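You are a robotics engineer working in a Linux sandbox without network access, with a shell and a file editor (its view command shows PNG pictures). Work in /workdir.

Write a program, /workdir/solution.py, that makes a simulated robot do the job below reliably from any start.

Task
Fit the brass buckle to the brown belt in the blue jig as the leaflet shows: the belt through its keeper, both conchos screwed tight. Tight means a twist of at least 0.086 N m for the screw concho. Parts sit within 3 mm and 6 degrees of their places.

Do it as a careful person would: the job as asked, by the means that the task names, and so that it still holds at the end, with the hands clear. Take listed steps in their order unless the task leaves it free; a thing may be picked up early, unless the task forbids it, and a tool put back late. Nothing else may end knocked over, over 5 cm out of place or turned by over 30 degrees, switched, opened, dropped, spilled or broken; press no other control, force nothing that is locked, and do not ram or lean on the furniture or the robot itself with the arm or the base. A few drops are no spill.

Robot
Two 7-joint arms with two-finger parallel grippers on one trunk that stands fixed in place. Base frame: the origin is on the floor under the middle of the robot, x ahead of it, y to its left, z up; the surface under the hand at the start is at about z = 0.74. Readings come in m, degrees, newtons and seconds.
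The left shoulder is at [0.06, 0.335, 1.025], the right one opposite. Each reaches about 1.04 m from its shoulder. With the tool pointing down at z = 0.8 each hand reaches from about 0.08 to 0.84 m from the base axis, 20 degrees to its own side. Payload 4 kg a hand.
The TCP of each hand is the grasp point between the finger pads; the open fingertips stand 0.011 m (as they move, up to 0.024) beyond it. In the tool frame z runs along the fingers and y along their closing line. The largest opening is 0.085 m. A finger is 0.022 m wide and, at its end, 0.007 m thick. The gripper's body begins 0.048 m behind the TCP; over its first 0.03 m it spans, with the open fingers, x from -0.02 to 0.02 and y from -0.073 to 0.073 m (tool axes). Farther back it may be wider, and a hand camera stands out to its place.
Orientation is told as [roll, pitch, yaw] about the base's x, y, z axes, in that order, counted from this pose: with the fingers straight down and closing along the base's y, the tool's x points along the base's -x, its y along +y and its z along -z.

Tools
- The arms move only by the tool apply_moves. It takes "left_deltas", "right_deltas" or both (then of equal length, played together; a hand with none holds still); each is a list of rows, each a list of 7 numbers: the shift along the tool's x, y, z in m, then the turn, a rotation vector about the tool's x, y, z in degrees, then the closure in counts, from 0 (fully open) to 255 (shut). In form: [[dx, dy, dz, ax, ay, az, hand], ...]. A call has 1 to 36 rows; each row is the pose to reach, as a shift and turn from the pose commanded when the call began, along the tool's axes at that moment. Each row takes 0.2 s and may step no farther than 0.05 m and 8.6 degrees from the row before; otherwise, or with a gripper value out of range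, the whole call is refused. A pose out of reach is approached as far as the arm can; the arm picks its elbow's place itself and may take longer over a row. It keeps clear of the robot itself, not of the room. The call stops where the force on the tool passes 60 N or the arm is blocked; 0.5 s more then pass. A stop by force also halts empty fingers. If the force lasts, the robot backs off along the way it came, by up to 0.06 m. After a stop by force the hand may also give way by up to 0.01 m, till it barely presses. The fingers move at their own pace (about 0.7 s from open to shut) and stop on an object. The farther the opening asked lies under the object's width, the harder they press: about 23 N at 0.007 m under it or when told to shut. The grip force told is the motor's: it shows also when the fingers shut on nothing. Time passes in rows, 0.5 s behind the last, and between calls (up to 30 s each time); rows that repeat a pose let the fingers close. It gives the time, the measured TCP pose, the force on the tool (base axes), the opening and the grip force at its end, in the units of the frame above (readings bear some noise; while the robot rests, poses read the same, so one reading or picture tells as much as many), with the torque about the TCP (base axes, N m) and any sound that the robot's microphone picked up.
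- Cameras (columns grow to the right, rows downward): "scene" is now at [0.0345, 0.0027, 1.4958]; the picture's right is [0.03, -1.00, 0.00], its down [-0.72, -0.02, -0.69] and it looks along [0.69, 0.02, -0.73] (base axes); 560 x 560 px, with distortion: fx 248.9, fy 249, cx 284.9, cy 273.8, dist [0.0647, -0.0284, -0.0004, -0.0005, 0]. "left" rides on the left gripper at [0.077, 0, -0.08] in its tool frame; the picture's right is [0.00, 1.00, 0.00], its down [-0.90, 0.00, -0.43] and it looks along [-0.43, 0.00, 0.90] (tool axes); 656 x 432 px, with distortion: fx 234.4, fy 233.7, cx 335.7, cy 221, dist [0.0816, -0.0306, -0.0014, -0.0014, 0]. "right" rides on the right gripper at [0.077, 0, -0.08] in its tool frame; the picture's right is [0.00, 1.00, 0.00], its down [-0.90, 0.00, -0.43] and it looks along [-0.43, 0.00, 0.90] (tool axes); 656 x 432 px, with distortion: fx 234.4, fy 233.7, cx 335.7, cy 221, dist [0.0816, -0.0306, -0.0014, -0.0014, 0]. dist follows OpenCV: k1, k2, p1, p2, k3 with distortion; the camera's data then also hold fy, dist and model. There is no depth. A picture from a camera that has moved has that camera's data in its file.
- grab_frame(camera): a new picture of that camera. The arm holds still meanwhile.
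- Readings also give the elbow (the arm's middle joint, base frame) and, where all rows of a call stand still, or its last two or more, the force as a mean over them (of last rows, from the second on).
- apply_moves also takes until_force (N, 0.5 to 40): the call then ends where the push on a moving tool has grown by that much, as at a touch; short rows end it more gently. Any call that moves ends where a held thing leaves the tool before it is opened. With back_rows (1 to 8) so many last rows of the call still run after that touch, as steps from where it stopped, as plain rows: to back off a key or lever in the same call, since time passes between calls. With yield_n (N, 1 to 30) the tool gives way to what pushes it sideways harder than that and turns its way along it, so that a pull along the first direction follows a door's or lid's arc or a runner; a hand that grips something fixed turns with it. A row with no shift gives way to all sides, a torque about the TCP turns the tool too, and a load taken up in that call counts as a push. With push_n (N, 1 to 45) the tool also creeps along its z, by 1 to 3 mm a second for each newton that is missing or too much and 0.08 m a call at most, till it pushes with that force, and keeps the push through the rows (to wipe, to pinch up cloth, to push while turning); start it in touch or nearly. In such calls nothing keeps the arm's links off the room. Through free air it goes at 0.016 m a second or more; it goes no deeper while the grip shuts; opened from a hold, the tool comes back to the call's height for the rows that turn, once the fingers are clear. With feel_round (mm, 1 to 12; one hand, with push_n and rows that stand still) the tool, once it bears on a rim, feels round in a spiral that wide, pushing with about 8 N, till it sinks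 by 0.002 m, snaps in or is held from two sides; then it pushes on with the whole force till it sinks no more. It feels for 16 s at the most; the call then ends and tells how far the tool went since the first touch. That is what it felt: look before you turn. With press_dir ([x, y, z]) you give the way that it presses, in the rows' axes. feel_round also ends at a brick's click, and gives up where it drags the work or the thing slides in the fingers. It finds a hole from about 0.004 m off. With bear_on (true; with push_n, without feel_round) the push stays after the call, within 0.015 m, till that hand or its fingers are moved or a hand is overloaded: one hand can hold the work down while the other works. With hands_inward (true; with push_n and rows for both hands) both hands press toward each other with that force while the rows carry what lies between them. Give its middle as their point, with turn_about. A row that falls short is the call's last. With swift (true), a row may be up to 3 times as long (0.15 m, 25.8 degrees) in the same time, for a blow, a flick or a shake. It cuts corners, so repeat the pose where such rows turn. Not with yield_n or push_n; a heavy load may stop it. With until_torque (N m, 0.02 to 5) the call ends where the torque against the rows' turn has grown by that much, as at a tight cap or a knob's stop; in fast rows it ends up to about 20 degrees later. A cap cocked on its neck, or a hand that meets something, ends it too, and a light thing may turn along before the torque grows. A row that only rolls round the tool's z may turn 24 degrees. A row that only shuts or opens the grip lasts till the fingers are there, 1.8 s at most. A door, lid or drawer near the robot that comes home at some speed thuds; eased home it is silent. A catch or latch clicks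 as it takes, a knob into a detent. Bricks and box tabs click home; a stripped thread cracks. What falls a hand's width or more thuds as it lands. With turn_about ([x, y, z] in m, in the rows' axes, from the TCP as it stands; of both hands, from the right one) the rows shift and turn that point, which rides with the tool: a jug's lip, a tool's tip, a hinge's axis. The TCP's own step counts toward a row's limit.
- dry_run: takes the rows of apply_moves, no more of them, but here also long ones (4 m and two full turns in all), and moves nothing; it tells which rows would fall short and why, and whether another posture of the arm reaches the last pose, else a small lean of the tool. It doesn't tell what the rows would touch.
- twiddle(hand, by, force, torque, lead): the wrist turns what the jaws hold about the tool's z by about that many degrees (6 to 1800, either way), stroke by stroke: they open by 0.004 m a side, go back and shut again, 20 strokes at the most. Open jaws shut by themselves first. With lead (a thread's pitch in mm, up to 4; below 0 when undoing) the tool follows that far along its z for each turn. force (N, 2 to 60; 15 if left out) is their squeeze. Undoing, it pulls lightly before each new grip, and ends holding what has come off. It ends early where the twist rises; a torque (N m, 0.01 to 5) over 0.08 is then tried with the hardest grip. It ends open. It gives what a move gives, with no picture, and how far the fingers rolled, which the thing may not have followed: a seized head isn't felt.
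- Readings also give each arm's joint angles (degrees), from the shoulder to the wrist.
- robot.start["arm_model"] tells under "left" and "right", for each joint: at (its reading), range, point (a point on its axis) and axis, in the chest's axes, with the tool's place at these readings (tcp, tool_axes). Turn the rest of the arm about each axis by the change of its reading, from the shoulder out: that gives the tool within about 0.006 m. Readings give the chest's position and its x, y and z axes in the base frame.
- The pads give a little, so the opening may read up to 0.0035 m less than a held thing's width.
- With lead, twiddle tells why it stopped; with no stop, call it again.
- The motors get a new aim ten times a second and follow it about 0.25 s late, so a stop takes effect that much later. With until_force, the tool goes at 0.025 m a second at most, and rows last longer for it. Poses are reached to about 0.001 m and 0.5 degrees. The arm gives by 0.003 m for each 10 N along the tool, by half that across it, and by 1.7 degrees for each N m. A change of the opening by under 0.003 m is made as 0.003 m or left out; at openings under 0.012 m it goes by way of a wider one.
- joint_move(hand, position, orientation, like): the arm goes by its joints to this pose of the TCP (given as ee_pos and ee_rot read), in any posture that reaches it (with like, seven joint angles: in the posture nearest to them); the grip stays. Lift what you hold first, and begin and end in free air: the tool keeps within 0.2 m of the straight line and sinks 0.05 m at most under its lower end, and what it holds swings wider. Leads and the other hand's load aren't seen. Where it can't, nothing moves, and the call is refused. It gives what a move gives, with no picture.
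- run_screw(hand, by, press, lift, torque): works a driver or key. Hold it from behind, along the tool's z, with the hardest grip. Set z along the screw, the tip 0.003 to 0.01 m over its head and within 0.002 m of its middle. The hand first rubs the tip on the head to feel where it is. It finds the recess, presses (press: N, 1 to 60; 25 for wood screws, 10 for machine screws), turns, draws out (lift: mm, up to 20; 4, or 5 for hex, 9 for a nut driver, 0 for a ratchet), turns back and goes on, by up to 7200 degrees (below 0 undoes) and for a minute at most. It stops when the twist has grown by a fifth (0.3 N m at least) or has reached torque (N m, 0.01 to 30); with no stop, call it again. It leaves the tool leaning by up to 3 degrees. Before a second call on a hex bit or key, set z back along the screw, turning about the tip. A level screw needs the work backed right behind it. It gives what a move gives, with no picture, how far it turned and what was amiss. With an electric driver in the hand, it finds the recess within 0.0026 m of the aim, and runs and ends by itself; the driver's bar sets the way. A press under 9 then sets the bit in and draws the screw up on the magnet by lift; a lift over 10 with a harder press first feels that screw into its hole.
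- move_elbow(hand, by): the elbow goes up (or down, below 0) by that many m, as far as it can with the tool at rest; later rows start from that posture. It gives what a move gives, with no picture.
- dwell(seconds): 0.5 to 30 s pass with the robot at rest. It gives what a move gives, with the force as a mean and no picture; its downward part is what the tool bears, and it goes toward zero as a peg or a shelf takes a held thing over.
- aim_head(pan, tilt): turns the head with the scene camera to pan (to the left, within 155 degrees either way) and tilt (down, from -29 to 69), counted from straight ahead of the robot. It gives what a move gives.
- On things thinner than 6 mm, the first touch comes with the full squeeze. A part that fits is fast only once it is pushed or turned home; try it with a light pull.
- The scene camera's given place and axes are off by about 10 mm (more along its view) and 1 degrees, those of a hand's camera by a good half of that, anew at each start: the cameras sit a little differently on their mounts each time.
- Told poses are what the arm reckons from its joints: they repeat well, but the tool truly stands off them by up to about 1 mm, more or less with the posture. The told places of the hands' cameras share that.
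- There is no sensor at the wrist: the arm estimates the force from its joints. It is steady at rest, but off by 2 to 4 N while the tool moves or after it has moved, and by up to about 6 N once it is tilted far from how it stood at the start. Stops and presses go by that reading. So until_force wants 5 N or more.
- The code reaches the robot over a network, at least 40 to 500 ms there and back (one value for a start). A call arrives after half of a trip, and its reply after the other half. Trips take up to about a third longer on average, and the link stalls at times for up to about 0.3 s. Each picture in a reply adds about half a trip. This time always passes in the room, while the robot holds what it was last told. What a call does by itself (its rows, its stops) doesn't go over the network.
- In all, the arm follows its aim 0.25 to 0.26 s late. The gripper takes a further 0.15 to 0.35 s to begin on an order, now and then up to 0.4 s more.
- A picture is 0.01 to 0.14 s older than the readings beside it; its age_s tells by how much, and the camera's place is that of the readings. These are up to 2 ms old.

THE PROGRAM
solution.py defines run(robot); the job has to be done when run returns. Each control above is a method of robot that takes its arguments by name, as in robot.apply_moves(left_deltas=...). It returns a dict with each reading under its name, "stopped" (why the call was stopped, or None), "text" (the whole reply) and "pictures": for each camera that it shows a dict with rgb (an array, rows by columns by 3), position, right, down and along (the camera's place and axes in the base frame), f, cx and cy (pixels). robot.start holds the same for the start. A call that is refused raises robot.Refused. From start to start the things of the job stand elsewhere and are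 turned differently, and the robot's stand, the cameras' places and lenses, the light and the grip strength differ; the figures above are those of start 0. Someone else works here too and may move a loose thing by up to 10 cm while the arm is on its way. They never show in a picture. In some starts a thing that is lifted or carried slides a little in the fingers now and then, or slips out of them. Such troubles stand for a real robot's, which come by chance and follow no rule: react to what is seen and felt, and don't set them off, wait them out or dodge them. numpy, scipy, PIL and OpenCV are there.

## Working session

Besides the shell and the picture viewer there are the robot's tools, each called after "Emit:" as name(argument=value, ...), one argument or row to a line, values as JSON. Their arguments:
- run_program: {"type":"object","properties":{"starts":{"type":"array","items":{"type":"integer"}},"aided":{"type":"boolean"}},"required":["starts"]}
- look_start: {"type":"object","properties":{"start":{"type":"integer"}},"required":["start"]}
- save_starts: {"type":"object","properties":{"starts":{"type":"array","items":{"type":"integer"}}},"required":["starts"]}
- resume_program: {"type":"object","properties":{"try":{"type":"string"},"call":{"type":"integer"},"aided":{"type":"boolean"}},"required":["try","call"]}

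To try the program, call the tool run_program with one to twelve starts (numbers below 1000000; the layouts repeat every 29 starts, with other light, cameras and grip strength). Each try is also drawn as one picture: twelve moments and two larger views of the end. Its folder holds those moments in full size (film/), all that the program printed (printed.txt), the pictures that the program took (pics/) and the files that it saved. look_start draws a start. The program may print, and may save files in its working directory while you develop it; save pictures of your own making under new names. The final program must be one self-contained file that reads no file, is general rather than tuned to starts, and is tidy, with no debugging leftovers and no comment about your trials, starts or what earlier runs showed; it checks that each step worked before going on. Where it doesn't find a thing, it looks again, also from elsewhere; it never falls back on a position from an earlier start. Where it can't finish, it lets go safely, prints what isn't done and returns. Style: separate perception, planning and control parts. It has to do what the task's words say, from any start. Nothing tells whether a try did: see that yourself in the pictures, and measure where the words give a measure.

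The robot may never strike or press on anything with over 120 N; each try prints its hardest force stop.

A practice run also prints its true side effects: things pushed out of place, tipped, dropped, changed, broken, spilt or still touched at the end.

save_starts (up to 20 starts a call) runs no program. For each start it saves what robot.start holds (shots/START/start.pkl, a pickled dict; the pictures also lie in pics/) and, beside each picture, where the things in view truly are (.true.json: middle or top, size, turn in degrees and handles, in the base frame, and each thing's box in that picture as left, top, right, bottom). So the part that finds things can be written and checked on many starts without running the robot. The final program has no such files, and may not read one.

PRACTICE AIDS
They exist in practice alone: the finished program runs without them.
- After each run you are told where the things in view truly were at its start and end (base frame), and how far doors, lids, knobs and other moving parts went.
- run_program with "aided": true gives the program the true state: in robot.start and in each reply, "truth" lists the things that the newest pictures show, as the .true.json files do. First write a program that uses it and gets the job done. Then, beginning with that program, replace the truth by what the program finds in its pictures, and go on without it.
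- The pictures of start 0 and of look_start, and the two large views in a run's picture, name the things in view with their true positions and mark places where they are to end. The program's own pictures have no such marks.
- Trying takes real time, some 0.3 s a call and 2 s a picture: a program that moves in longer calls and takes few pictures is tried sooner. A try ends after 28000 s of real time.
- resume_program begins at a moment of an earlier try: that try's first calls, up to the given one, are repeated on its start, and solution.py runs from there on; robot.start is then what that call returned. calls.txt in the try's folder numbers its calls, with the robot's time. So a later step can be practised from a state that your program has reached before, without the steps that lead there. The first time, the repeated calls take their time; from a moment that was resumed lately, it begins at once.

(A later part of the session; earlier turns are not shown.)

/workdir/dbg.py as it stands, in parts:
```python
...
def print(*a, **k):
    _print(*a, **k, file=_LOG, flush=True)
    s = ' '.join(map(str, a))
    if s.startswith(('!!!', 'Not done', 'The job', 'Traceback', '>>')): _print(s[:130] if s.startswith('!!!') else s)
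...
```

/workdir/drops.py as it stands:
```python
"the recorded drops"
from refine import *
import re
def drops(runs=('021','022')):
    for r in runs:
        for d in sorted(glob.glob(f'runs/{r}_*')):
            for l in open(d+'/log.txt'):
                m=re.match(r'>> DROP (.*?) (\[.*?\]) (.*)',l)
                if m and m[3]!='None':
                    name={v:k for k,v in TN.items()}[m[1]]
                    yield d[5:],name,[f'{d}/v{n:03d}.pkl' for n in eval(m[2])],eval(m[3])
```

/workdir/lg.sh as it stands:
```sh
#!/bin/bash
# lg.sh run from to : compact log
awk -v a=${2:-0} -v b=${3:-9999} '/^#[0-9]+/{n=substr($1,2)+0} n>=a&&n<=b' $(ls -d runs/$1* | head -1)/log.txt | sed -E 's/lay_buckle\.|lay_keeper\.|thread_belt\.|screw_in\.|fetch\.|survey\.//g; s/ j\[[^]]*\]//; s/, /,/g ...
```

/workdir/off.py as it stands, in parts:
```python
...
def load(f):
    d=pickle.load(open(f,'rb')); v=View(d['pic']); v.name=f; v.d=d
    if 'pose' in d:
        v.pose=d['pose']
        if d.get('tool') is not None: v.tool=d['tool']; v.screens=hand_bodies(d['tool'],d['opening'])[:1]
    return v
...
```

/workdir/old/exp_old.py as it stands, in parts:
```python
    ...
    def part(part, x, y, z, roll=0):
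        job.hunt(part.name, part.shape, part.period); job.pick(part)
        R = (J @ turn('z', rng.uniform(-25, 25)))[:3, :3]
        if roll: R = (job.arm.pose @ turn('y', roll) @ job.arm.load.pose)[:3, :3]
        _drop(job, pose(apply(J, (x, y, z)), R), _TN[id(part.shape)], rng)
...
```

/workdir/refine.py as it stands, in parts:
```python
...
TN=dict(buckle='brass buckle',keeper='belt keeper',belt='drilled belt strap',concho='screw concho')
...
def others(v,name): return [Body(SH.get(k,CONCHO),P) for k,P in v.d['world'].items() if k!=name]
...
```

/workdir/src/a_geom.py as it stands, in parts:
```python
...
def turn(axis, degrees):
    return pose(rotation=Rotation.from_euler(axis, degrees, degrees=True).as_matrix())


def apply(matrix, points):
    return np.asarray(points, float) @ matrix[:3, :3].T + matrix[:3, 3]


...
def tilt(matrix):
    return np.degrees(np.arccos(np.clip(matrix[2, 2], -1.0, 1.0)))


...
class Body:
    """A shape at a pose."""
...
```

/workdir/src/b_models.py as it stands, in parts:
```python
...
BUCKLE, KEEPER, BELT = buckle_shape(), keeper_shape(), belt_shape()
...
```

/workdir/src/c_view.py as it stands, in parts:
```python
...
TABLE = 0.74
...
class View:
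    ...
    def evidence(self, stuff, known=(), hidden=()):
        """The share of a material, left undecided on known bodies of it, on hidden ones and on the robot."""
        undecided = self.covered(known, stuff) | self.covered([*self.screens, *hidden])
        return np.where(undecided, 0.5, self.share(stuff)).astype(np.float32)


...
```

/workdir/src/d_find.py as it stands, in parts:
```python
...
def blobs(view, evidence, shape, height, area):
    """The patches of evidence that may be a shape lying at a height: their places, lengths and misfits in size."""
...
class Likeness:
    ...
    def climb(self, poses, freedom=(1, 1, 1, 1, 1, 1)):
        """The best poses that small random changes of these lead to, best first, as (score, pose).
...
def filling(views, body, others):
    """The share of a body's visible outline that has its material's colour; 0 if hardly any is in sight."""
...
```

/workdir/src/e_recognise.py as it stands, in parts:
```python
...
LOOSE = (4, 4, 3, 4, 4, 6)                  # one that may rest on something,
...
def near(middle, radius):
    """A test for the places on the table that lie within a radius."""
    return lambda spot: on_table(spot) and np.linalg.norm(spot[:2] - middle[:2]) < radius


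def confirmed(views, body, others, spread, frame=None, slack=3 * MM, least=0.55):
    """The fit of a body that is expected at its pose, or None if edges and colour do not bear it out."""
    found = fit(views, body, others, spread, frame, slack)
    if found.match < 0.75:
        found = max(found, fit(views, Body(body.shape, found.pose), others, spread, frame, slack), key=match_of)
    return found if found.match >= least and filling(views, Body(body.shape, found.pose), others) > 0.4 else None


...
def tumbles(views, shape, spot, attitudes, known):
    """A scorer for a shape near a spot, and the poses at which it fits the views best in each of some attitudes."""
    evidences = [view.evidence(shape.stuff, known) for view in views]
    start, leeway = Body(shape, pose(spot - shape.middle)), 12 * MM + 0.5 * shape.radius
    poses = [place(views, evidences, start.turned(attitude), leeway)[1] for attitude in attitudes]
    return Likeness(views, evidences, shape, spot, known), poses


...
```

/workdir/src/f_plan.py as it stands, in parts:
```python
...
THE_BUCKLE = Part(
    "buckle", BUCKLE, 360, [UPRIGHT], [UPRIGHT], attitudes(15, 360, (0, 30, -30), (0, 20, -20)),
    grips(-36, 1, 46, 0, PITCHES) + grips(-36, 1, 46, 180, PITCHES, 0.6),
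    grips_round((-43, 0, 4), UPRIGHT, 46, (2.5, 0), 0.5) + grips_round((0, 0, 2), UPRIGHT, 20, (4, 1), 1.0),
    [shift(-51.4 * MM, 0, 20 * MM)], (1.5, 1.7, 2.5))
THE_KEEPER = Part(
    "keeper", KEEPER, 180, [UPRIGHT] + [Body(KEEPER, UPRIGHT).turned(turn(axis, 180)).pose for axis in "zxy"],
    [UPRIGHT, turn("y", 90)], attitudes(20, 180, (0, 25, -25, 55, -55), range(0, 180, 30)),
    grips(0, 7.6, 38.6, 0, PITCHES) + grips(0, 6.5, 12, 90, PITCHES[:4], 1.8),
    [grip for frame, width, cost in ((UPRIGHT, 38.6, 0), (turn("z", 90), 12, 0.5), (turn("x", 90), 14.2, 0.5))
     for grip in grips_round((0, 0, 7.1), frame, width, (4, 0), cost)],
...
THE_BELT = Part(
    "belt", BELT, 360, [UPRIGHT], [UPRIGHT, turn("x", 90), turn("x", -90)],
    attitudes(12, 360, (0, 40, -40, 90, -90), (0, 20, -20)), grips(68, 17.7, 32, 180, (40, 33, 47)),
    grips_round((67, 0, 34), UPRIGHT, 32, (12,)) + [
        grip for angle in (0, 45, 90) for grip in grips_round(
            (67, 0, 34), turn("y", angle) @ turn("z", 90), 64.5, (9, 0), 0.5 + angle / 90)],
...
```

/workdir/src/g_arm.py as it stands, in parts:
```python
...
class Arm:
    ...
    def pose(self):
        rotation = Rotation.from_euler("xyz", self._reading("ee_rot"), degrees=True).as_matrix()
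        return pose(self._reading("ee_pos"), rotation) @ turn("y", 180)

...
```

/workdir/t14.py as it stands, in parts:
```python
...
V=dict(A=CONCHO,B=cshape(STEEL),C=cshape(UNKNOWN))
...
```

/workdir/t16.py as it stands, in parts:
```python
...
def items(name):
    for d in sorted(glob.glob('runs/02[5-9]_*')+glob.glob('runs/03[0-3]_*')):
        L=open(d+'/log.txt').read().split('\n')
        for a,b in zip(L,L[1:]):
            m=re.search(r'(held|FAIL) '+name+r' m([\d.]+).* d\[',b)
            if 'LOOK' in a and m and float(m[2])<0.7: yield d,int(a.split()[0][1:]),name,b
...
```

```bash
cd /workdir; W=200 ./lg.sh 043_start64 68 84 | cut -c1-180; W=200 ./lg.sh 043_start69 183 190 | cut -c1-180
```

```text
#68 193s l move_on.carry.travel [740.9,152.8,805.6] [0.4,12.2,94.8] F[0.8,1.4,-1.9] o30.0/2 stopped in row 13 (left hand): the held thing left the tool; the commanded pose is now t
!!! TROUBLE at 68: stopped in row 13 (left hand): the held thing left the tool; the commanded pose is now the measured one
stopped in row 13 (left hand): the held thing left the tool; the commanded pose is now the measured one
=== STEP after call 68: recover
#69 195s r recover.free_hand [399.5,-559.9,1001.6] [0.2,0.0,144.7] F[1.2,-0.7,0.9] o85.3/0
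#71 198s l recover.free_hand.rise.move [741.1,152.8,836.4] [0.4,12.2,94.8] F[1.0,-0.4,-1.8] o10.0/0
=== STEP after call 71: hunt buckle
#73 204s l hunt.sight.view_of.travel [659.6,141.8,866.3] [0.1,19.9,162.4] F[1.4,-0.8,-1.1] o60.8/0
     search buckle 0.86 [690.0,147.2,740.0] h-85.3 t0.0;
     FAIL buckle m0.60 c0.98 [690.2,147.2,739.9] h-86.0 t0.0 moved 0.2/0.7 | true [0.689,0.147] z0.74 h-86.0 t0
     FAIL buckle m0.21 c0.54 [690.8,148.9,738.7] h94.9 t0.1 moved 2.1/0.2 | true [0.689,0.147] z0.74 h-86.0 t0
     leads [(0.1,[692.0,149.0])]
#75 208s l hunt.sight.views_round.view_of.travel [600.3,174.7,916.0] [0.1,20.1,163.8] F[1.8,0.5,-1.5] o60.8/0
#77 211s l hunt.sight.views_round.view_of.travel [553.1,42.6,912.2] [-0.1,19.9,164.2] F[0.2,1.1,-0.8] o60.8/0
#79 214s l hunt.sight.views_round.view_of.travel [532.0,193.5,891.4] [-0.1,19.9,164.2] F[0.5,-1.2,-1.1] o60.8/0
#81 216s l hunt.sight.views_round.view_of.travel [630.9,312.0,913.1] [-0.1,20.1,164.0] F[0.2,-1.4,-0.7] o60.8/0
     FAIL buckle m0.14 c0.00 [743.1,116.3,782.7] h-85.8 t1.2 moved 2.3/1.6 | true [0.689,0.147] z0.74 h-86.0 t0
     fit  buckle m0.82 c0.97 [690.0,147.0,740.0] h-85.7 t0.4 moved 1.3/1.0 | true [0.689,0.147] z0.74 h-86.0 t0
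     fit  buckle m0.82 c0.97 [690.0,147.1,740.0] h-85.8 t0.2 moved 0.6/1.7 | true [0.689,0.147] z0.74 h-86.0 t0
     fit  buckle m0.82 c0.97 [690.0,147.1,740.0] h-85.7 t0.7 moved 0.7/3.3 | true [0.689,0.147] z0.74 h-86.0 t0
     fit  buckle m0.82 c0.97 [690.0,147.1,740.0] h-85.8 t0.3 moved 2.6/3.0 | true [0.689,0.147] z0.74 h-86.0 t0
=== STEP after call 82: move_on buckle
     plan buckle None 2s
!!! TROUBLE at 82: the buckle cannot be taken as it lies
the buckle cannot be taken as it lies
=== STEP after call 82: recover
#83 234s l recover.free_hand.rise.move [630.7,311.9,943.5] [-0.1,20.2,164.0] F[-0.6,0.1,-3.0] o60.8/0
=== STEP after call 83: hunt buckle
#84 237s l hunt.sight.view_of.travel [604.3,171.6,866.3] [0.0,20.1,163.7] F[-0.5,-0.5,-0.3] o60.8/0
#183 633s r turn_tight.twiddle [703.9,-53.8,794.1] [-2.0,9.8,-156.3] F[2.2,1.1,-1.9] o32.4/0 fingers rolled: 7.0 strokes: 2 stopped: the twist at the wrist rose to the torque asked
#184 635s r turn_tight.rise.move [703.2,-53.3,818.9] [-2.0,9.8,-156.3] F[2.1,0.8,-2.2] o32.4/0
=== STEP after call 184: None
#185 638s r free_hand.rise.move [703.7,-53.6,849.4] [-2.0,9.8,-156.2] F[1.7,-1.3,-2.4] o32.4/0
#187 642s r review.view_of.travel [623.3,-77.5,876.0] [0.3,19.8,-155.5] F[2.3,1.1,-1.1] o60.5/0
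     fit  jig m0.97 c0.82 [703.6,-50.2,739.3] h-89.6 t0.2 moved 0.9/0.1
     fit  buckle m0.91 c0.89 [703.7,0.5,759.6] h-89.3 t0.1 moved 0.7/0.2 | true [0.705,0.002] z0.76 h-90.0 t0
     fit  keeper m0.87 c0.92 [704.1,-89.2,760.1] h90.0 t0.1 moved 0.6/0.8 | true [0.705,-0.088] z0.761 h90.0 t0
     fit  belt m0.93 c0.90 [703.9,-82.4,763.4] h-90.1 t0.2 moved 1.8/0.3 | true [0.705,-0.081] z0.764 h-90.0 t0
#189 649s r park.travel [399.5,-560.1,999.0] [-0.3,0.1,145.2] F[3.1,1.5,0.0] o60.5/0
Not done: the belt is not in its place.
```

```bash
cd /workdir && W=200 ./lg.sh 043_start77 93 180 | grep -v "views_round\|^     FAIL\|^     fit  jig\|rise.move\|^the " | cut -c1-175
```

```text
#93 265s l move_on.lay_down.carry.travel [575.5,82.3,809.9] [0.0,22.4,130.9] F[0.0,-1.2,0.6] o0.0/23 stopped in row 21 (left hand): the held thing left the tool; the commanded
!!! TROUBLE at 93: stopped in row 21 (left hand): the held thing left the tool; the commanded pose is now the measured one
stopped in row 21 (left hand): the held thing left the tool; the commanded pose is now the measured one
=== STEP after call 93: recover
#94 267s r recover.free_hand [400.1,-559.8,998.9] [-0.1,0.2,145.0] F[0.3,-0.2,1.9] o60.4/0
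=== STEP after call 96: hunt keeper
#98 274s l hunt.sight.view_of.travel [501.9,114.4,866.3] [0.0,20.3,153.7] F[0.1,-1.0,0.3] o60.4/0
     search keeper 0.55 [591.8,71.6,740.0] h141.3 t0.0;
     fit  keeper m0.88 c0.64 [591.4,71.8,739.1] h140.0 t0.2 moved 1.0/1.3 | true [0.592,0.071] z0.74 h-39.0 t90
=== STEP after call 99: review
#100 278s l review.view_of.travel [673.9,47.6,875.7] [0.0,20.1,155.2] F[0.1,-1.1,0.1] o60.4/0
     fit  buckle m0.78 c0.83 [755.0,52.6,759.7] h-90.1 t0.1 moved 0.2/0.1 | true [0.755,0.052] z0.76 h-90.0 t0
=== STEP after call 101: move_on keeper
     plan keeper FINAL[r f50 p12 r0 w12/30 c0.1 d0 [591.4,71.8,740.0] h-40.0 t0.0][r f-0 p12 r-0 w12/30 c0.4 d0 [754.4,-37.5,760.7] h-90.1 t0.1] 0s
#102 284s l move_on.pick.use.park.travel [399.9,559.2,1001.1] [0.1,0.0,-145.1] F[-1.0,-1.0,0.4] o60.4/0
#104 291s r move_on.pick.travel [590.4,70.6,794.4] [0.0,12.1,-130.0] F[0.9,1.2,0.9] o30.4/0
     fit  keeper m0.75 c0.54 [591.4,70.2,740.9] h-39.2 t0.1 moved 1.8/0.9 | true [0.592,0.071] z0.74 h-39.0 t90
     again [591.4,70.2,740.0] h-39.2 t0.1 | true [0.592,0.071] z0.74 h-39.0 t90
#106 293s r move_on.pick.move [590.0,69.0,794.6] [0.0,12.1,-129.2] F[1.3,1.8,-0.7] o30.4/0
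#107 295s r move_on.pick.feel [590.1,68.4,772.0] [0.0,12.1,-129.2] F[1.6,0.2,1.3] o30.4/0
     short -0.2
!!! TROUBLE at 108: the fingers did not shut on the keeper as they should
=== STEP after call 108: recover
=== STEP after call 110: hunt keeper
#112 304s r hunt.sight.view_of.travel [520.5,16.8,866.5] [0.0,20.0,-143.0] F[0.8,0.8,0.8] o60.4/0
     search keeper 0.36 [592.5,70.0,740.0] h140.0 t0.0;
     leads [(0.02,[590.0,68.0])]
     fit  keeper m0.66 c0.73 [592.0,70.9,737.6] h-39.6 t6.6 moved 2.6/6.7 | true [0.592,0.071] z0.74 h-166.0 t90
     fit  keeper m0.52 c0.85 [597.7,66.2,744.9] h135.5 t86.0 moved 0.3/4.9 | true [0.592,0.071] z0.74 h-166.0 t90
     fit  keeper m0.56 c0.86 [597.5,66.3,745.7] h165.2 t88.7 moved 0.4/6.0 | true [0.592,0.071] z0.74 h-166.0 t90
     fit  keeper m0.57 c0.86 [586.6,75.4,746.0] h157.7 t91.7 moved 0.9/5.6 | true [0.592,0.071] z0.74 h-166.0 t90
     fit  keeper m0.55 c0.86 [586.6,75.4,746.0] h165.8 t91.6 moved 0.5/5.1 | true [0.592,0.071] z0.74 h-166.0 t90
=== STEP after call 121: review
#122 330s r review.view_of.travel [675.2,-28.4,875.9] [-0.1,19.9,-154.0] F[0.7,0.7,-1.6] o60.4/0
     fit  buckle m0.85 c0.90 [755.0,51.6,759.9] h-90.0 t0.1 moved 0.2/0.1 | true [0.755,0.052] z0.76 h-90.0 t0
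=== STEP after call 123: move_on keeper
     plan keeper FINAL[r f50 p12 r0 w12/30 c0.1 d0 [592.6,70.4,740.0] h-39.6 t0.0][r f-0 p12 r0 w12/30 c0.4 d0 [754.3,-38.6,761.0] h-90.1 t0.1] 0s
#125 337s r move_on.pick.travel [590.7,68.8,793.6] [0.1,12.1,-129.5] F[1.2,1.1,0.7] o30.4/0
     fit  keeper m0.78 c0.53 [591.4,70.0,740.7] h-39.3 t0.0 moved 1.5/0.3 | true [0.592,0.071] z0.74 h-166.0 t90
     again [591.4,70.0,740.0] h-39.3 t0.0 | true [0.592,0.071] z0.74 h-166.0 t90
#127 338s r move_on.pick.move [589.7,68.4,794.2] [0.1,12.1,-129.5] F[2.3,1.9,0.5] o30.4/0
#128 341s r move_on.pick.feel [589.9,68.4,771.9] [0.1,12.0,-129.0] F[-0.2,-0.7,1.5] o30.4/0
     short -0.3
!!! TROUBLE at 129: the fingers did not shut on the keeper as they should
=== STEP after call 129: recover
=== STEP after call 131: hunt keeper
#133 350s r hunt.sight.view_of.travel [520.3,16.6,866.5] [-0.1,19.9,-143.3] F[-0.1,1.6,0.7] o60.4/0
     search keeper 0.35 [591.8,70.1,740.0] h141.3 t0.0;
     leads [(0.01,[590.0,68.0])]
     fit  keeper m0.62 c0.73 [591.8,71.0,737.5] h-39.0 t6.4 moved 2.7/6.4 | true [0.592,0.071] z0.74 h-120.0 t90
     fit  keeper m0.49 c0.85 [597.6,66.6,744.3] h124.8 t83.4 moved 0.8/4.7 | true [0.592,0.071] z0.74 h-120.0 t90
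     fit  keeper m0.49 c0.84 [597.6,66.6,744.3] h125.6 t83.3 moved 0.9/4.6 | true [0.592,0.071] z0.74 h-120.0 t90
     fit  keeper m0.49 c0.84 [586.4,75.2,746.1] h132.0 t97.3 moved 0.5/4.3 | true [0.592,0.071] z0.74 h-120.0 t90
     fit  keeper m0.49 c0.84 [597.6,66.5,744.2] h133.4 t82.5 moved 1.2/5.3 | true [0.592,0.071] z0.74 h-120.0 t90
=== STEP after call 142: review
#143 375s r review.view_of.travel [674.7,-29.4,876.2] [0.1,19.9,-153.8] F[-1.8,1.1,1.0] o60.4/0
     fit  buckle m0.84 c0.90 [755.1,51.8,759.7] h-90.0 t0.1 moved 0.1/0.1 | true [0.755,0.052] z0.76 h-90.0 t0
=== STEP after call 144: move_on keeper
     plan keeper FINAL[r f51 p20 r0 w12/30 c0.2 d0 [592.4,70.5,740.0] h-39.0 t0.0][r f-0 p20 r0 w12/30 c0.3 d0 [754.4,-38.3,760.9] h-90.1 t0.2] 0s
#146 382s r move_on.pick.travel [590.4,68.4,794.6] [0.0,20.1,-129.1] F[1.1,-0.8,1.3] o30.4/0
     fit  keeper m0.74 c0.51 [591.0,70.6,740.9] h-38.7 t0.0 moved 1.7/0.3 | true [0.592,0.071] z0.74 h-120.0 t90
     again [591.0,70.6,740.0] h-38.7 t0.0 | true [0.592,0.071] z0.74 h-120.0 t90
#148 383s r move_on.pick.move [588.4,67.7,794.8] [0.0,20.1,-128.6] F[0.0,-0.6,1.7] o30.4/0
#149 386s r move_on.pick.feel [589.1,67.8,772.2] [0.0,20.1,-128.6] F[0.3,0.8,1.2] o30.4/0
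     short -0.5
!!! TROUBLE at 150: the fingers did not shut on the keeper as they should
=== STEP after call 150: recover
=== STEP after call 152: hunt keeper
#154 395s r hunt.sight.view_of.travel [520.2,17.8,866.6] [-0.1,19.9,-143.0] F[0.6,0.5,-0.2] o60.4/0
     search keeper 0.35 [591.4,69.9,740.0] h141.4 t0.0;
     leads [(0.02,[590.0,68.0])]
     fit  keeper m0.59 c0.73 [591.5,71.1,737.5] h-38.4 t5.8 moved 2.6/5.8 | true [0.592,0.072] z0.74 h-77.0 t90
     fit  keeper m0.46 c0.84 [597.2,66.8,744.4] h122.7 t84.0 moved 0.5/3.9 | true [0.592,0.072] z0.74 h-77.0 t90
     fit  keeper m0.47 c0.84 [586.1,75.5,745.9] h125.1 t96.4 moved 0.5/3.9 | true [0.592,0.072] z0.74 h-77.0 t90
     fit  keeper m0.48 c0.84 [586.1,75.4,745.7] h120.5 t95.9 moved 1.1/6.3 | true [0.592,0.072] z0.74 h-77.0 t90
     fit  keeper m0.47 c0.84 [586.1,75.3,745.7] h121.0 t95.9 moved 1.1/6.3 | true [0.592,0.072] z0.74 h-77.0 t90
=== STEP after call 163: review
#164 419s r review.view_of.travel [675.7,-29.4,876.4] [0.3,19.9,-154.0] F[-0.6,0.8,1.7] o60.4/0
     fit  buckle m0.82 c0.90 [755.1,51.6,759.7] h-90.0 t0.1 moved 0.1/0.1 | true [0.755,0.052] z0.76 h-90.0 t0
=== STEP after call 165: move_on keeper
     plan keeper FINAL[r f-38 p36 r0 w39/57 c0.6 d0 [592.0,70.7,740.0] h-38.4 t0.0][r f90 p36 r-0 w39/57 c1.0 d0 [754.5,-38.4,760.9] h89.9 t0.2] 0s
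#167 427s r move_on.pick.travel [588.2,74.1,791.1] [-0.2,36.0,141.6] F[-0.8,2.9,-0.8] o57.1/0
     fit  keeper m0.71 c0.46 [591.4,70.6,738.9] h-38.4 t0.5 moved 1.3/0.5 | true [0.592,0.072] z0.74 h-77.0 t90
     again [591.4,70.6,740.0] h-38.4 t0.5 | true [0.592,0.072] z0.74 h-77.0 t90
#169 428s r move_on.pick.move [587.3,74.1,791.5] [0.2,36.3,141.9] F[-0.6,2.7,-0.5] o57.1/0
#170 431s r move_on.pick.feel [587.2,73.6,771.7] [0.2,36.3,141.9] F[-1.0,3.1,0.5] o57.1/0
     short -0.3
#172 434s r move_on.carry.move [587.2,74.0,790.1] [0.0,36.3,141.5] F[0.2,1.7,0.4] o38.4/31
#173 441s r move_on.carry.travel [755.0,-52.3,815.1] [-0.3,35.7,-90.5] F[0.9,0.3,0.4] o38.4/32
     held keeper m0.97 [754.2,-47.1,782.7] h89.5 t2.1 d[-0.3,-0.2,2.2] | true [0.755,-0.047] z0.783 h68.0 t89
#175 443s r move_on.line_up.move [755.2,-51.0,803.0] [0.3,33.7,-89.5] F[3.5,0.6,1.9] o38.4/32
     held keeper m0.99 [754.5,-47.0,770.4] h90.2 t1.7 d[-0.5,-0.4,1.7] | true [0.755,-0.047] z0.77 h95.0 t87
#177 445s r move_on.line_up.move [755.4,-50.3,803.1] [0.4,31.7,-89.4] F[0.5,0.4,1.6] o38.4/32
#178 448s r move_on.touch_down.feel [755.4,-50.5,796.7] [0.3,31.9,-89.5] F[-0.9,-0.6,6.2] o38.4/32
#179 449s r move_on.touch_down.feel.move [755.3,-50.4,796.8] [0.4,31.7,-89.4] F[0.6,0.2,0.7] o38.4/32
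     short -0.0
```

```bash
cd /workdir && cat > t31.py <<'E'
import re,glob,numpy as np,collections
S=collections.defaultdict(list)
for f in glob.glob('runs/03[1-4]_*/log.txt')+glob.glob('runs/04*/log.txt'):
    ctx=''
    for l in open(f):
        if 'LOOK' in l: ctx=l.split()[-1]
        m=re.match(r'\s+fit  (\w+) m([\d.]+) c([\d.]+) \[([\d.-]+), ([\d.-]+), ([\d.-]+)\] h([\d.-]+) t([\d.]+).*true \[([\d.-]+), ([\d.-]+)\] z([\d.]+) h([\d.-]+) t(\d+)',l)
        if m:
            name=m[1]; v=[float(x) for x in m.groups()[1:]]
            ok=abs(v[6]-v[11])<12 or abs(v[6]+v[11]-180)<12 and name=='keeper'
            if name!='keeper': ok=ok and abs((v[5]-v[10]+180)%360-180)<8
            ok=ok and abs(v[2]-v[7]*1e3)+abs(v[3]-v[8]*1e3)<(6 if v[6]<5 else 40)
            kind='round' if 'views_round' in ctx else 'sight' if 'sight' in ctx else 'pick' if 'pick' in ctx else 'jig'
            S[name,kind,ok].append((v[0],v[1]))
for k in sorted(S):
    a=np.array(S[k]); print(k,len(a),'m',np.percentile(a[:,0],(0,5,50,100)).round(2),'c',np.percentile(a[:,1],(0,2,5,50,100)).round(2))
E
python3 t31.py;  W=200 ./lg.sh 043_start77 180 400 | grep -v "views_round\|^     FAIL\|^     fit  jig\|rise.move\|^the \|sink\|short" | cut -c1-165 | head -120
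```

```text
('belt', 'jig', True) 151 m [0.78 0.89 0.96 0.99] c [0.88 0.89 0.89 0.93 0.95]
('belt', 'pick', True) 76 m [0.75 0.82 0.92 0.99] c [0.85 0.9  0.93 0.95 0.98]
('belt', 'round', False) 42 m [0.48 0.53 0.62 0.72] c [0.89 0.91 0.91 0.92 0.93]
('belt', 'round', True) 98 m [0.47 0.49 0.59 0.93] c [0.86 0.89 0.89 0.93 0.95]
('belt', 'sight', False) 19 m [0.7  0.7  0.71 0.76] c [0.67 0.68 0.7  0.74 0.96]
('belt', 'sight', True) 99 m [0.7  0.75 0.97 0.99] c [0.9  0.9  0.9  0.92 0.96]
('buckle', 'jig', True) 211 m [0.64 0.76 0.86 0.96] c [0.52 0.58 0.6  0.9  0.98]
('buckle', 'pick', True) 84 m [0.57 0.63 0.77 0.9 ] c [0.59 0.75 0.82 0.97 0.99]
('buckle', 'round', False) 1 m [0.58 0.58 0.58 0.58] c [0.89 0.89 0.89 0.89 0.89]
('buckle', 'round', True) 243 m [0.47 0.59 0.79 0.86] c [0.67 0.72 0.78 0.96 0.97]
('buckle', 'sight', False) 1 m [0.77 0.77 0.77 0.77] c [0.93 0.93 0.93 0.93 0.93]
('buckle', 'sight', True) 73 m [0.7  0.71 0.76 0.96] c [0.84 0.88 0.91 0.97 0.99]
('concho', 'jig', False) 186 m [0.92 0.96 1.   1.  ] c [0.92 0.95 0.96 0.99 1.  ]
('concho', 'pick', False) 117 m [0.57 0.82 0.98 1.  ] c [0.59 0.75 0.82 0.94 1.  ]
('concho', 'pick', True) 1 m [0.9 0.9 0.9 0.9] c [0.98 0.98 0.98 0.98 0.98]
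('keeper', 'jig', False) 7 m [0.71 0.72 0.9  0.94] c [0.58 0.58 0.59 0.64 0.79]
('keeper', 'jig', True) 185 m [0.6  0.73 0.88 1.  ] c [0.79 0.87 0.88 0.91 0.95]
('keeper', 'pick', False) 9 m [0.69 0.7  0.75 0.99] c [0.46 0.47 0.48 0.56 0.6 ]
('keeper', 'pick', True) 57 m [0.72 0.81 0.93 1.  ] c [0.9  0.9  0.91 0.94 0.97]
('keeper', 'round', False) 7 m [0.59 0.6  0.67 0.92] c [0.69 0.69 0.7  0.73 0.84]
('keeper', 'round', True) 120 m [0.46 0.49 0.72 0.9 ] c [0.75 0.75 0.79 0.88 0.95]
('keeper', 'sight', False) 1 m [0.88 0.88 0.88 0.88] c [0.64 0.64 0.64 0.64 0.64]
('keeper', 'sight', True) 48 m [0.7  0.71 0.86 1.  ] c [0.65 0.73 0.76 0.92 1.  ]
     held keeper m1.00 [754.8,-47.6,768.2] h90.2 t0.7 d[0.2,-0.3,0.9] | true [0.755,-0.048] z0.768 h95.0 t85
#182 453s r move_on.line_up.move [754.9,-40.1,799.9] [0.1,30.7,-89.9] F[0.4,0.3,-0.1] o38.4/32
     held keeper m0.99 [754.4,-38.1,767.4] h89.9 t0.6 d[-0.3,-0.5,0.7] | true [0.755,-0.038] z0.767 h91.0 t84
#184 455s r move_on.line_up.move [755.0,-40.3,800.9] [0.0,31.3,-89.9] F[-0.8,-0.4,0.3] o38.4/32
!!! TROUBLE at 204: the keeper did not go down into its place
=== STEP after call 204: recover
#205 496s r recover.free_hand [754.4,-40.7,795.8] [0.2,31.3,-89.8] F[1.8,0.2,-0.3] o38.4/32
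#206 498s r recover.free_hand.lay_down.carry.move [754.8,-41.0,813.9] [0.3,31.4,-89.8] F[0.9,1.3,-2.0] o38.4/32
#207 501s r recover.free_hand.lay_down.carry.travel [540.4,37.2,802.1] [0.3,31.8,-89.8] F[-1.9,0.7,1.6] o38.4/31
#208 509s r recover.free_hand.lay_down.touch_down.feel [540.7,36.9,773.3] [0.3,31.8,-89.8] F[-0.8,-0.4,1.4] o38.4/32 stopped in row 35 (right hand): force
=== STEP after call 211: hunt keeper
#213 519s r hunt.sight.view_of.travel [470.3,-14.0,866.4] [-0.2,20.2,-142.5] F[0.1,1.1,1.8] o60.4/0
     search keeper 0.46 [540.3,38.7,740.0] h89.3 t0.0;
     leads [(0.0,[539.0,38.0])]
     fit  keeper m0.72 c0.75 [541.0,39.5,737.1] h89.9 t7.3 moved 3.6/7.5 | true [0.541,0.04] z0.74 h-44.0 t90
     fit  keeper m0.60 c0.86 [540.6,32.2,745.9] h126.0 t89.8 moved 1.0/8.5 | true [0.541,0.04] z0.74 h-44.0 t90
     fit  keeper m0.60 c0.86 [540.6,32.2,745.9] h126.5 t89.8 moved 1.4/9.2 | true [0.541,0.04] z0.74 h-44.0 t90
     fit  keeper m0.60 c0.86 [540.6,32.2,745.9] h120.0 t89.8 moved 0.8/8.8 | true [0.541,0.04] z0.74 h-44.0 t90
     fit  keeper m0.60 c0.86 [540.6,32.2,745.9] h-136.1 t90.2 moved 1.1/7.1 | true [0.541,0.04] z0.74 h-44.0 t90
=== STEP after call 222: review
#223 547s r review.view_of.travel [675.1,-29.5,877.1] [0.0,20.0,-154.0] F[-1.3,3.2,-1.2] o60.4/0
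     fit  buckle m0.83 c0.91 [755.2,51.9,759.6] h-90.0 t0.1 moved 0.1/0.1 | true [0.755,0.052] z0.76 h-90.0 t0
=== STEP after call 224: move_on keeper
     plan keeper FINAL[r f90 p28 r0 w39/57 c0.5 d0 [540.8,38.6,740.0] h89.9 t0.0][r f90 p28 r-0 w39/57 c1.2 d0 [754.5,-38.1,760.9] h89.9 t0.2] 0s
#226 554s r move_on.pick.travel [540.4,35.3,791.1] [0.0,28.0,-90.2] F[-0.6,0.5,0.4] o56.4/0
     fit  keeper m0.98 c0.57 [540.0,38.8,739.5] h90.1 t0.1 moved 1.0/0.2 | true [0.541,0.04] z0.74 h-44.0 t90
     again [540.0,38.8,740.0] h90.1 t0.1 | true [0.541,0.04] z0.74 h-44.0 t90
#228 556s r move_on.pick.move [540.6,35.3,791.4] [0.0,28.0,-90.2] F[-0.7,0.5,0.4] o56.4/0
#229 558s r move_on.pick.feel [539.9,34.9,772.0] [0.0,28.0,-89.7] F[-1.4,0.5,-0.5] o56.4/0
#231 562s r move_on.carry.move [539.6,34.8,790.7] [0.0,28.0,-89.7] F[1.6,0.8,-0.3] o38.4/32
#232 566s r move_on.carry.travel [754.3,-50.8,814.6] [0.0,28.1,-90.1] F[-0.4,-0.2,2.1] o38.4/32
     held keeper m0.99 [753.8,-46.2,782.5] h89.7 t0.5 d[0.5,0.0,0.3] | true [0.754,-0.046] z0.782 h-22.0 t90
#234 568s r move_on.line_up.move [755.6,-51.3,802.4] [0.0,27.1,-89.6] F[0.2,2.4,2.9] o38.4/32
     held keeper m1.00 [755.1,-47.4,769.9] h90.2 t0.3 d[0.1,0.2,0.6] | true [0.755,-0.047] z0.77 h85.0 t89
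#236 570s r move_on.line_up.move [754.9,-51.8,803.7] [0.6,27.6,-89.9] F[0.7,2.2,2.0] o38.4/32
#237 574s r move_on.touch_down.feel [754.6,-51.3,796.6] [0.5,27.6,-89.9] F[1.3,1.0,3.5] o38.4/31 stopped in row 12 (right hand): force
     held keeper m1.00 [754.7,-47.4,767.5] h89.7 t0.5 d[0.1,-0.1,0.2] | true [0.755,-0.047] z0.768 h133.0 t90
#240 577s r move_on.line_up.move [754.4,-41.9,800.2] [0.2,26.9,-89.5] F[-0.7,0.3,1.5] o38.4/32
     held keeper m1.00 [754.3,-38.5,767.4] h90.3 t0.8 d[-0.1,-0.4,-0.3] | true [0.755,-0.038] z0.768 h96.0 t89
#242 579s r move_on.line_up.move [755.1,-42.8,800.9] [0.2,27.4,-90.1] F[-0.5,0.6,0.9] o38.4/32
!!! TROUBLE at 262: the keeper did not go down into its place
=== STEP after call 262: recover
#263 620s r recover.free_hand [754.5,-42.9,796.3] [0.1,27.6,-90.1] F[0.3,0.5,1.3] o38.4/32
#264 622s r recover.free_hand.lay_down.carry.move [753.9,-42.7,814.3] [0.2,27.1,-90.2] F[0.6,1.2,1.0] o38.4/32
#265 626s r recover.free_hand.lay_down.carry.travel [540.3,36.6,802.9] [0.3,27.4,-89.8] F[0.3,-1.2,1.1] o38.4/32
#266 634s r recover.free_hand.lay_down.touch_down.feel [540.7,36.7,773.7] [0.3,27.4,-89.8] F[0.6,-1.4,3.4] o38.4/32 stopped in row 34 (right hand): force
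=== STEP after call 269: hunt keeper
#271 644s r hunt.sight.view_of.travel [470.6,-13.0,866.2] [0.1,20.2,-142.2] F[0.3,-0.3,0.7] o60.4/0
     search keeper 0.45 [539.9,39.7,740.0] h89.4 t0.0;
     leads [(0.0,[539.0,39.0])]
     fit  keeper m0.67 c0.76 [540.9,41.0,737.2] h89.9 t8.1 moved 3.4/8.1 | true [0.541,0.041] z0.74 h-89.0 t90
     fit  keeper m0.63 c0.87 [540.5,33.5,745.9] h144.5 t89.7 moved 1.2/8.1 | true [0.541,0.041] z0.74 h-89.0 t90
     fit  keeper m0.63 c0.87 [540.5,33.5,745.9] h148.5 t89.7 moved 1.4/9.5 | true [0.541,0.041] z0.74 h-89.0 t90
     fit  keeper m0.63 c0.87 [540.5,33.5,745.9] h148.4 t89.7 moved 1.4/9.6 | true [0.541,0.041] z0.74 h-89.0 t90
     fit  keeper m0.63 c0.87 [540.5,33.5,745.9] h148.1 t89.7 moved 0.9/7.4 | true [0.541,0.041] z0.74 h-89.0 t90
=== STEP after call 280: review
#281 671s r review.view_of.travel [675.3,-29.8,876.7] [0.2,19.9,-154.0] F[-0.9,2.0,-0.3] o60.4/0
     fit  buckle m0.83 c0.90 [755.0,51.7,759.7] h-90.1 t0.1 moved 0.1/0.1 | true [0.755,0.052] z0.76 h-90.0 t0
=== STEP after call 282: move_on keeper
     plan keeper FINAL[r f90 p28 r0 w39/57 c0.5 d0 [540.9,40.0,740.0] h89.9 t0.0][r f90 p28 r-0 w39/57 c1.1 d0 [754.4,-38.3,760.9] h89.9 t0.1] 0s
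#284 679s r move_on.pick.travel [540.4,36.6,790.7] [-0.2,28.3,-90.1] F[2.4,-0.2,2.7] o56.4/0
     fit  keeper m0.99 c0.58 [540.2,40.1,739.2] h90.1 t0.1 moved 1.1/0.2 | true [0.541,0.041] z0.74 h-89.0 t90
     again [540.2,40.1,740.0] h90.1 t0.1 | true [0.541,0.041] z0.74 h-89.0 t90
#286 680s r move_on.pick.move [540.7,36.6,791.0] [-0.1,28.3,-90.1] F[2.6,-0.1,2.6] o56.4/0
#287 682s r move_on.pick.feel [540.2,36.3,772.4] [0.4,27.9,-89.9] F[0.7,0.9,2.4] o56.4/0
#289 686s r move_on.carry.move [540.0,36.2,790.8] [0.5,27.9,-89.4] F[0.2,1.0,-1.3] o38.4/31
#290 690s r move_on.carry.travel [754.7,-52.0,814.4] [-0.2,27.6,-90.5] F[1.7,0.5,-0.1] o38.4/32
     held keeper m0.92 [754.2,-47.7,782.6] h89.1 t0.4 d[0.7,0.0,0.5] | true [0.755,-0.047] z0.782 h23.0 t90
#292 693s r move_on.line_up.move [753.8,-51.1,801.6] [0.3,27.1,-89.2] F[0.3,0.7,-0.6] o38.4/32
     held keeper m0.95 [753.8,-47.4,769.6] h90.3 t0.3 d[0.3,-0.0,0.5] | true [0.754,-0.047] z0.77 h65.0 t89
#294 695s r move_on.line_up.move [755.7,-50.7,802.3] [-0.1,27.5,-89.7] F[1.2,-0.4,0.6] o38.4/32
#295 698s r move_on.touch_down.feel [755.7,-50.6,796.5] [0.1,27.5,-89.6] F[-0.3,-0.2,6.0] o38.4/32
#296 699s r move_on.touch_down.feel.move [755.7,-50.6,796.6] [0.0,27.5,-89.7] F[2.1,0.6,1.1] o38.4/32
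     held keeper m0.98 [755.1,-46.9,768.3] h89.8 t0.6 d[-0.3,-0.0,0.5] | true [0.755,-0.046] z0.768 h32.0 t90
#299 702s r move_on.line_up.move [754.7,-42.0,800.0] [0.0,26.7,-89.7] F[0.8,-0.9,2.6] o38.4/32
     held keeper m0.95 [754.6,-38.5,767.9] h90.0 t0.5 d[0.1,-0.2,0.1] | true [0.755,-0.038] z0.767 h62.0 t89
     fit  keeper m0.76 c0.64 [753.3,-37.7,761.0] h91.4 t0.1 moved 2.2/1.3 | true [0.755,-0.038] z0.761 h-90.0 t102
=== STEP after call 320: find_holder
#322 749s r find_holder.view_of.travel [666.4,-255.7,866.3] [0.2,20.2,-172.8] F[-0.2,0.8,1.5] o60.4/0
     search holder 0.65 [754.6,-240.5,740.0] h90.6 t0.0;
     fit  holder m0.79 c0.69 [754.4,-240.6,739.8] h89.9 t0.0 moved 0.3/0.7
     fit  concho m1.00 c1.00 [754.2,-214.7,755.8] h89.9 t0.0 moved 0.2/0.0 | true [0.755,-0.214] z0.749 h-90.0 t0
     fit  concho m1.00 c1.00 [754.5,-266.7,755.8] h89.9 t0.0 moved 0.1/0.0 | true [0.755,-0.266] z0.749 h-90.0 t0
=== STEP after call 323: hunt belt
#324 753s r hunt.sight.view_of.travel [514.7,-121.5,866.6] [-0.3,19.9,-155.8] F[1.5,1.7,0.6] o60.4/0
     search belt 0.88 [601.5,-82.5,740.0] h-97.3 t0.0;
     fit  belt m0.99 c0.93 [601.6,-83.3,739.5] h-96.9 t0.2 moved 1.0/0.4 | true [0.602,-0.083] z0.74 h-97.0 t0
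=== STEP after call 325: move_on belt
     plan belt FINAL[r f83 p40 r0 w32/50 c0.7 d0 [601.5,-83.4,740.0] h-96.9 t0.0][r f90 p40 r0 w32/50 c0.9 d0 [754.4,-29.4,764.0] h-90.1 t0.2] 0s
#327 759s r move_on.pick.travel [592.9,-156.8,843.8] [0.1,40.0,-97.0] F[0.3,2.2,0.5] o50.3/0
     fit  belt m0.87 c0.94 [601.9,-82.5,738.5] h-96.9 t0.2 moved 1.8/0.2 | true [0.602,-0.083] z0.74 h-97.0 t0
     again [601.9,-82.5,740.0] h-96.9 t0.2 | true [0.602,-0.083] z0.74 h-97.0 t0
#329 761s r move_on.pick.move [592.8,-155.7,844.2] [0.2,40.0,-97.0] F[0.4,2.0,1.0] o50.3/0
#330 766s r move_on.pick.feel [592.7,-155.3,782.1] [0.1,40.0,-97.0] F[-1.4,1.3,1.3] o50.3/0
#332 769s r move_on.carry.move [592.9,-156.1,799.7] [-0.3,39.9,-96.9] F[-0.4,-0.8,0.0] o32.0/32
     held belt m0.76 [601.0,-83.6,757.0] h-97.0 t0.3 d[-0.3,-0.2,0.0] | true [0.602,-0.083] z0.758 h-97.0 t0
#334 772s r move_on.carry.travel [588.5,-195.3,831.8] [0.2,37.9,-92.5] F[1.2,1.6,1.5] o0.0/26 stopped in row 9 (right hand): the held thing left the tool; the comman
!!! TROUBLE at 334: stopped in row 9 (right hand): the held thing left the tool; the commanded pose is now the measured one
stopped in row 9 (right hand): the held thing left the tool; the commanded pose is now the measured one
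=== STEP after call 334: recover
#335 774s r recover.free_hand [588.3,-195.5,831.7] [0.3,37.8,-92.5] F[1.2,1.1,1.4] o0.0/26
=== STEP after call 337: hunt belt
#339 783s r hunt.sight.view_of.travel [509.2,-154.7,866.7] [-0.1,19.9,-158.6] F[0.2,-0.4,0.4] o60.9/0
     search belt 0.88 [568.3,-102.4,740.0] h-94.7 t0.0;
     fit  belt m0.92 c0.95 [569.1,-102.0,739.5] h-94.5 t0.2 moved 1.1/0.3 | true [0.569,-0.101] z0.74 h-95.0 t0
=== STEP after call 340: review
#341 787s r review.view_of.travel [674.8,-28.6,876.4] [-0.1,19.9,-154.0] F[-1.0,1.1,-0.4] o60.9/0
     fit  buckle m0.84 c0.90 [755.2,51.9,759.7] h-90.0 t0.1 moved 0.1/0.1 | true [0.755,0.052] z0.76 h-90.0 t0
     fit  keeper m0.71 c0.63 [754.3,-37.5,760.9] h90.5 t0.0 moved 1.0/1.0 | true [0.755,-0.038] z0.761 h-90.0 t102
=== STEP after call 342: move_on belt
     plan belt FINAL[r f85 p33 r0 w32/50 c0.6 d0 [569.0,-102.0,740.0] h-94.5 t0.0][r f90 p33 r-0 w32/50 c0.9 d0 [754.5,-29.3,763.8] h-90.0 t0.1] 0s
#344 794s r move_on.pick.travel [564.0,-175.0,844.1] [0.2,33.1,-94.5] F[1.1,0.9,0.8] o49.6/0
     fit  belt m0.91 c0.94 [569.2,-101.5,739.0] h-94.5 t0.3 moved 1.2/0.3 | true [0.569,-0.101] z0.74 h-95.0 t0
     again [569.2,-101.5,740.0] h-94.5 t0.3 | true [0.569,-0.101] z0.74 h-95.0 t0
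#346 796s r move_on.pick.move [563.5,-174.6,844.2] [0.2,33.1,-94.5] F[0.7,1.2,0.5] o49.6/0
#347 801s r move_on.pick.feel [562.8,-173.8,782.5] [0.2,33.1,-94.5] F[-2.1,2.0,1.6] o49.6/0
#349 804s r move_on.carry.move [563.7,-173.9,800.6] [0.2,33.1,-94.5] F[2.8,0.7,0.1] o32.0/32
     held belt m0.75 [569.1,-101.6,757.0] h-94.6 t0.3 d[-0.6,0.7,-0.1] | true [0.57,-0.101] z0.757 h-95.0 t0
#351 810s r move_on.carry.travel [755.2,-224.0,837.1] [0.6,29.2,-89.7] F[2.1,1.2,0.7] o32.0/32
     held belt m0.77 [754.9,-154.5,788.3] h-89.8 t3.7 d[-0.7,1.0,-0.0] | true [0.755,-0.152] z0.782 h-90.0 t4
```

```bash
cd /workdir && cat > t32.py <<'E'
"tumbled cases of keeper, buckle, belt: all fits with their measures"
from refine import *
from multiprocessing import Pool
from drops import drops
import re
PT=dict(keeper=THE_KEEPER,buckle=THE_BUCKLE,belt=THE_BELT)
def cases():
    out=[]
    for d in sorted(glob.glob('runs/02[4-9]_*')+glob.glob('runs/03*_*')+glob.glob('runs/04*_*')):
        try: L=open(d+'/log.txt').read().split('\n')
        except OSError: continue
        looks=[]; name=None; seen=[]
        for l in L:
            if l.startswith('=== STEP'): name=l.split()[-1]
            if 'LOOK' in l:
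                looks=looks+[int(l.split()[0][1:])] if 'views_round' in l else []
                if len(looks)==4 and name in PT:
                    fs=[f'{d}/v{n:03d}.pkl' for n in looks]; looks=[]
                    try: D=pickle.load(open(fs[0],'rb'))
                    except OSError: continue
                    ts=[t for t in D.get('truth') or [] if t['name']==TN[name]]
                    spot=apply(D['tool'],(0.035,0,0.125+0.8*PT[name].shape.radius))
                    if not ts or np.linalg.norm(np.array(ts[0]['centre'])[:2]-spot[:2])>0.07: continue
                    key=(name,tuple(np.round(ts[0]['centre'][:2],2)))
                    if key in seen: continue
                    seen.append(key); out.append((d[5:],name,fs,spot,ts[0]['centre'],ts[0]['tilt']))
    for d,name,fs,t in drops(('021','022','023')):
        if name in PT: out.append((d,name,fs,np.array(t[0]),t[0],t[2]))
    return out
def one(c):
    d,name,fs,spot,centre,tl=c; V=[load(f) for f in fs]; part=PT[name]; known=others(V[0],name)
    B=sorted(blobs(V[0],V[0].evidence(part.shape.stuff,known),part.shape,TABLE+0.018,near(spot,0.1)),key=lambda b:np.linalg.norm((b[0]-spot)[:2])+0.05*b[2])
    if B: spot=B[0][0]
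    L,poses=tumbles(V,part.shape,spot,part.tumbles,known); T=L.climb(poses); mid=Body(part.shape,T[0][1]).middle
    bodies=[Body(part.shape,w) for _,w in T]
    if name=='keeper': bodies+=[Body(KEEPER,T[0][1]@pose(KEEPER.middle)@turn('y',90)@pose(-KEEPER.middle))]
    R=[]
    for b in bodies:
        f=confirmed(V,b,known,LOOSE,least=0.3)
        if f:
            B=Body(part.shape,f.pose); t=tilt(f.pose); t=min(t,180-t) if name=='keeper' else t
            R.append((f.match,filling(V,B,known),L(f.pose),t,np.linalg.norm(B.middle-centre)*1e3,f.pose))
    return c,R
if __name__=='__main__':
    C=cases(); print(len(C),Counter(c[1] for c in C))
    with Pool(2) as p: R=p.map(one,C,1)
    pickle.dump(R,open('t32.pkl','wb'))
    for c,r in R:
        if c[1]=='keeper': print(c[0],c[2][0][-7:-4],'T',c[5],'z',c[4][2],'|',*[f'm{x[0]:.2f} c{x[1]:.2f} L{x[2]:.2f} t{x[3]:.0f};' for x in (r[0],r[-1])] if r else '')
E
time OMP_NUM_THREADS=1 timeout 570 python3 t32.py
```

```text
85 Counter({'buckle': 40, 'keeper': 28, 'belt': 17})
031_start12 053 T 0 z 0.747 | m0.76 c0.91 L2.30 t2; m0.57 c0.80 L1.41 t90;
031_start6 061 T 0 z 0.747 | m0.78 c0.91 L1.86 t1; m0.49 c0.82 L1.28 t89;
031_start7 061 T 0 z 0.747 | m0.84 c0.95 L2.05 t1; m0.56 c0.85 L1.43 t90;
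031_start8 063 T 0 z 0.747 | m0.69 c0.79 L1.53 t2; m0.60 c0.74 L1.14 t88;
032_start30 055 T 0 z 0.747 | m0.71 c0.88 L1.71 t1; m0.52 c0.80 L1.25 t89;
033_start36 061 T 0 z 0.747 | m0.75 c0.75 L1.00 t1; m0.63 c0.73 L0.77 t90;
033_start38 122 T 0 z 0.747 | m0.76 c0.89 L2.09 t1; m0.58 c0.78 L1.25 t88;
033_start38 139 T 0 z 0.747 | m0.73 c0.88 L2.04 t1; m0.54 c0.77 L1.28 t90;
033_start39 060 T 0 z 0.747 | m0.72 c0.89 L1.98 t1; m0.52 c0.79 L1.26 t87;
034_start41 052 T 0 z 0.747 | m0.75 c0.87 L1.87 t1; m0.58 c0.77 L1.11 t88;
040_start41 073 T 0 z 0.747 | m0.75 c0.87 L1.87 t1; m0.59 c0.77 L1.10 t86;
040_start43 305 T 0 z 0.769 | m0.74 c0.88 L3.13 t3; m0.39 c0.79 L2.30 t87;
042_start59 061 T 0 z 0.747 | m0.70 c0.89 L1.85 t1; m0.51 c0.80 L1.29 t89;
043_start70 060 T 0 z 0.747 | m0.69 c0.91 L2.21 t3; m0.57 c0.79 L1.41 t88;
043_start73 067 T 10 z 0.773 | m0.90 c0.85 L3.24 t11; m0.55 c0.73 L2.22 t86;
043_start76 084 T 0 z 0.747 | m0.84 c0.93 L2.29 t2; m0.43 c0.81 L1.29 t90;
043_start77 076 T 90 z 0.746 | m0.59 c0.80 L1.67 t85; m0.72 c0.67 L1.33 t15;
043_start77 115 T 90 z 0.746 | m0.55 c0.86 L1.81 t88; m0.66 c0.73 L1.65 t7;
043_start77 216 T 90 z 0.746 | m0.60 c0.86 L1.74 t90; m0.74 c0.76 L1.60 t7;
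043_start77 503 T 90 z 0.771 | m0.85 c0.80 L2.87 t88; m0.85 c0.69 L2.62 t4;
021_start5 087 T 5 z 0.773 | m0.80 c0.80 L1.88 t7; m0.81 c0.80 L1.87 t7;
021_start7 080 T 0 z 0.774 | m0.79 c0.90 L1.96 t2; m0.45 c0.63 L0.86 t90;
021_start9 087 T 17 z 0.773 | m0.92 c0.88 L1.98 t17; m0.42 c0.64 L0.86 t86;
022_start10 092 T 172 z 0.77 | m0.74 c0.89 L2.70 t8; m0.35 c0.70 L1.63 t89;
022_start11 090 T 0 z 0.747 | m0.87 c0.90 L2.27 t3; m0.60 c0.81 L1.61 t83;
022_start12 098 T 0 z 0.774 | m0.77 c0.88 L3.83 t2; m0.43 c0.80 L3.00 t88;
022_start15 091 T 90 z 0.746 | m0.68 c0.90 L1.27 t79; m0.74 c0.73 L1.03 t15;
022_start16 097 T 6 z 0.774 | m0.77 c0.86 L3.46 t5; m0.53 c0.77 L2.66 t85;
real	7m37.609s
user	14m58.140s
sys	0m1.119s
```

```bash
cd /workdir && cat > t33.py <<'E'
import pickle,numpy as np
R=pickle.load(open('t32.pkl','rb'))
rules=dict(match=lambda x:x[0],like=lambda x:x[2],both=lambda x:x[2]*x[0]**0.15,mc=lambda x:x[2]*x[1])
for c,r in R:
    r=[x for x in r if x[0]>=0.45]
    if not r: print(c[0],c[1],'none',c[4],c[5]); continue
    T=c[5] if c[1]!='keeper' else min(c[5],180-c[5])
    ch={k:max(r,key=f) for k,f in rules.items()}
    if any(abs(x[3]-T)>3.5 or x[4]>4 for x in ch.values()): print(c[0],c[1],c[2][0][-7:-4],'T',T,*[f"| {k} t{x[3]:.0f} d{x[4]:.0f} m{x[0]:.2f}" for k,x in ch.items()])
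E
python3 t33.py
```

```text
034_start45 buckle 031 T 0 | match t4 d3 m0.72 | like t4 d3 m0.72 | both t4 d3 m0.72 | mc t4 d3 m0.72
040_start43 belt 112 T 60 | match t68 d7 m0.70 | like t62 d3 m0.53 | both t62 d3 m0.53 | mc t62 d3 m0.53
043_start70 keeper 060 T 0 | match t4 d1 m0.69 | like t4 d1 m0.69 | both t4 d1 m0.69 | mc t4 d1 m0.69
043_start77 keeper 076 T 90 | match t15 d1 m0.72 | like t85 d1 m0.60 | both t85 d1 m0.60 | mc t85 d1 m0.60
043_start77 keeper 115 T 90 | match t7 d2 m0.66 | like t88 d0 m0.55 | both t89 d0 m0.58 | mc t88 d0 m0.55
043_start77 keeper 216 T 90 | match t7 d2 m0.74 | like t90 d1 m0.60 | both t90 d1 m0.60 | mc t90 d1 m0.60
043_start77 keeper 503 T 90 | match t4 d2 m0.85 | like t88 d1 m0.85 | both t88 d1 m0.85 | mc t88 d1 m0.85
021_start7 belt 115 T 111 | match t67 d9 m0.45 | like t67 d9 m0.45 | both t67 d9 m0.45 | mc t67 d9 m0.45
022_start11 keeper 090 T 0 | match t3 d1 m0.88 | like t10 d1 m0.81 | both t10 d1 m0.81 | mc t10 d1 m0.81
022_start15 keeper 091 T 90 | match t15 d4 m0.74 | like t79 d2 m0.68 | both t79 d2 m0.68 | mc t79 d2 m0.68
```

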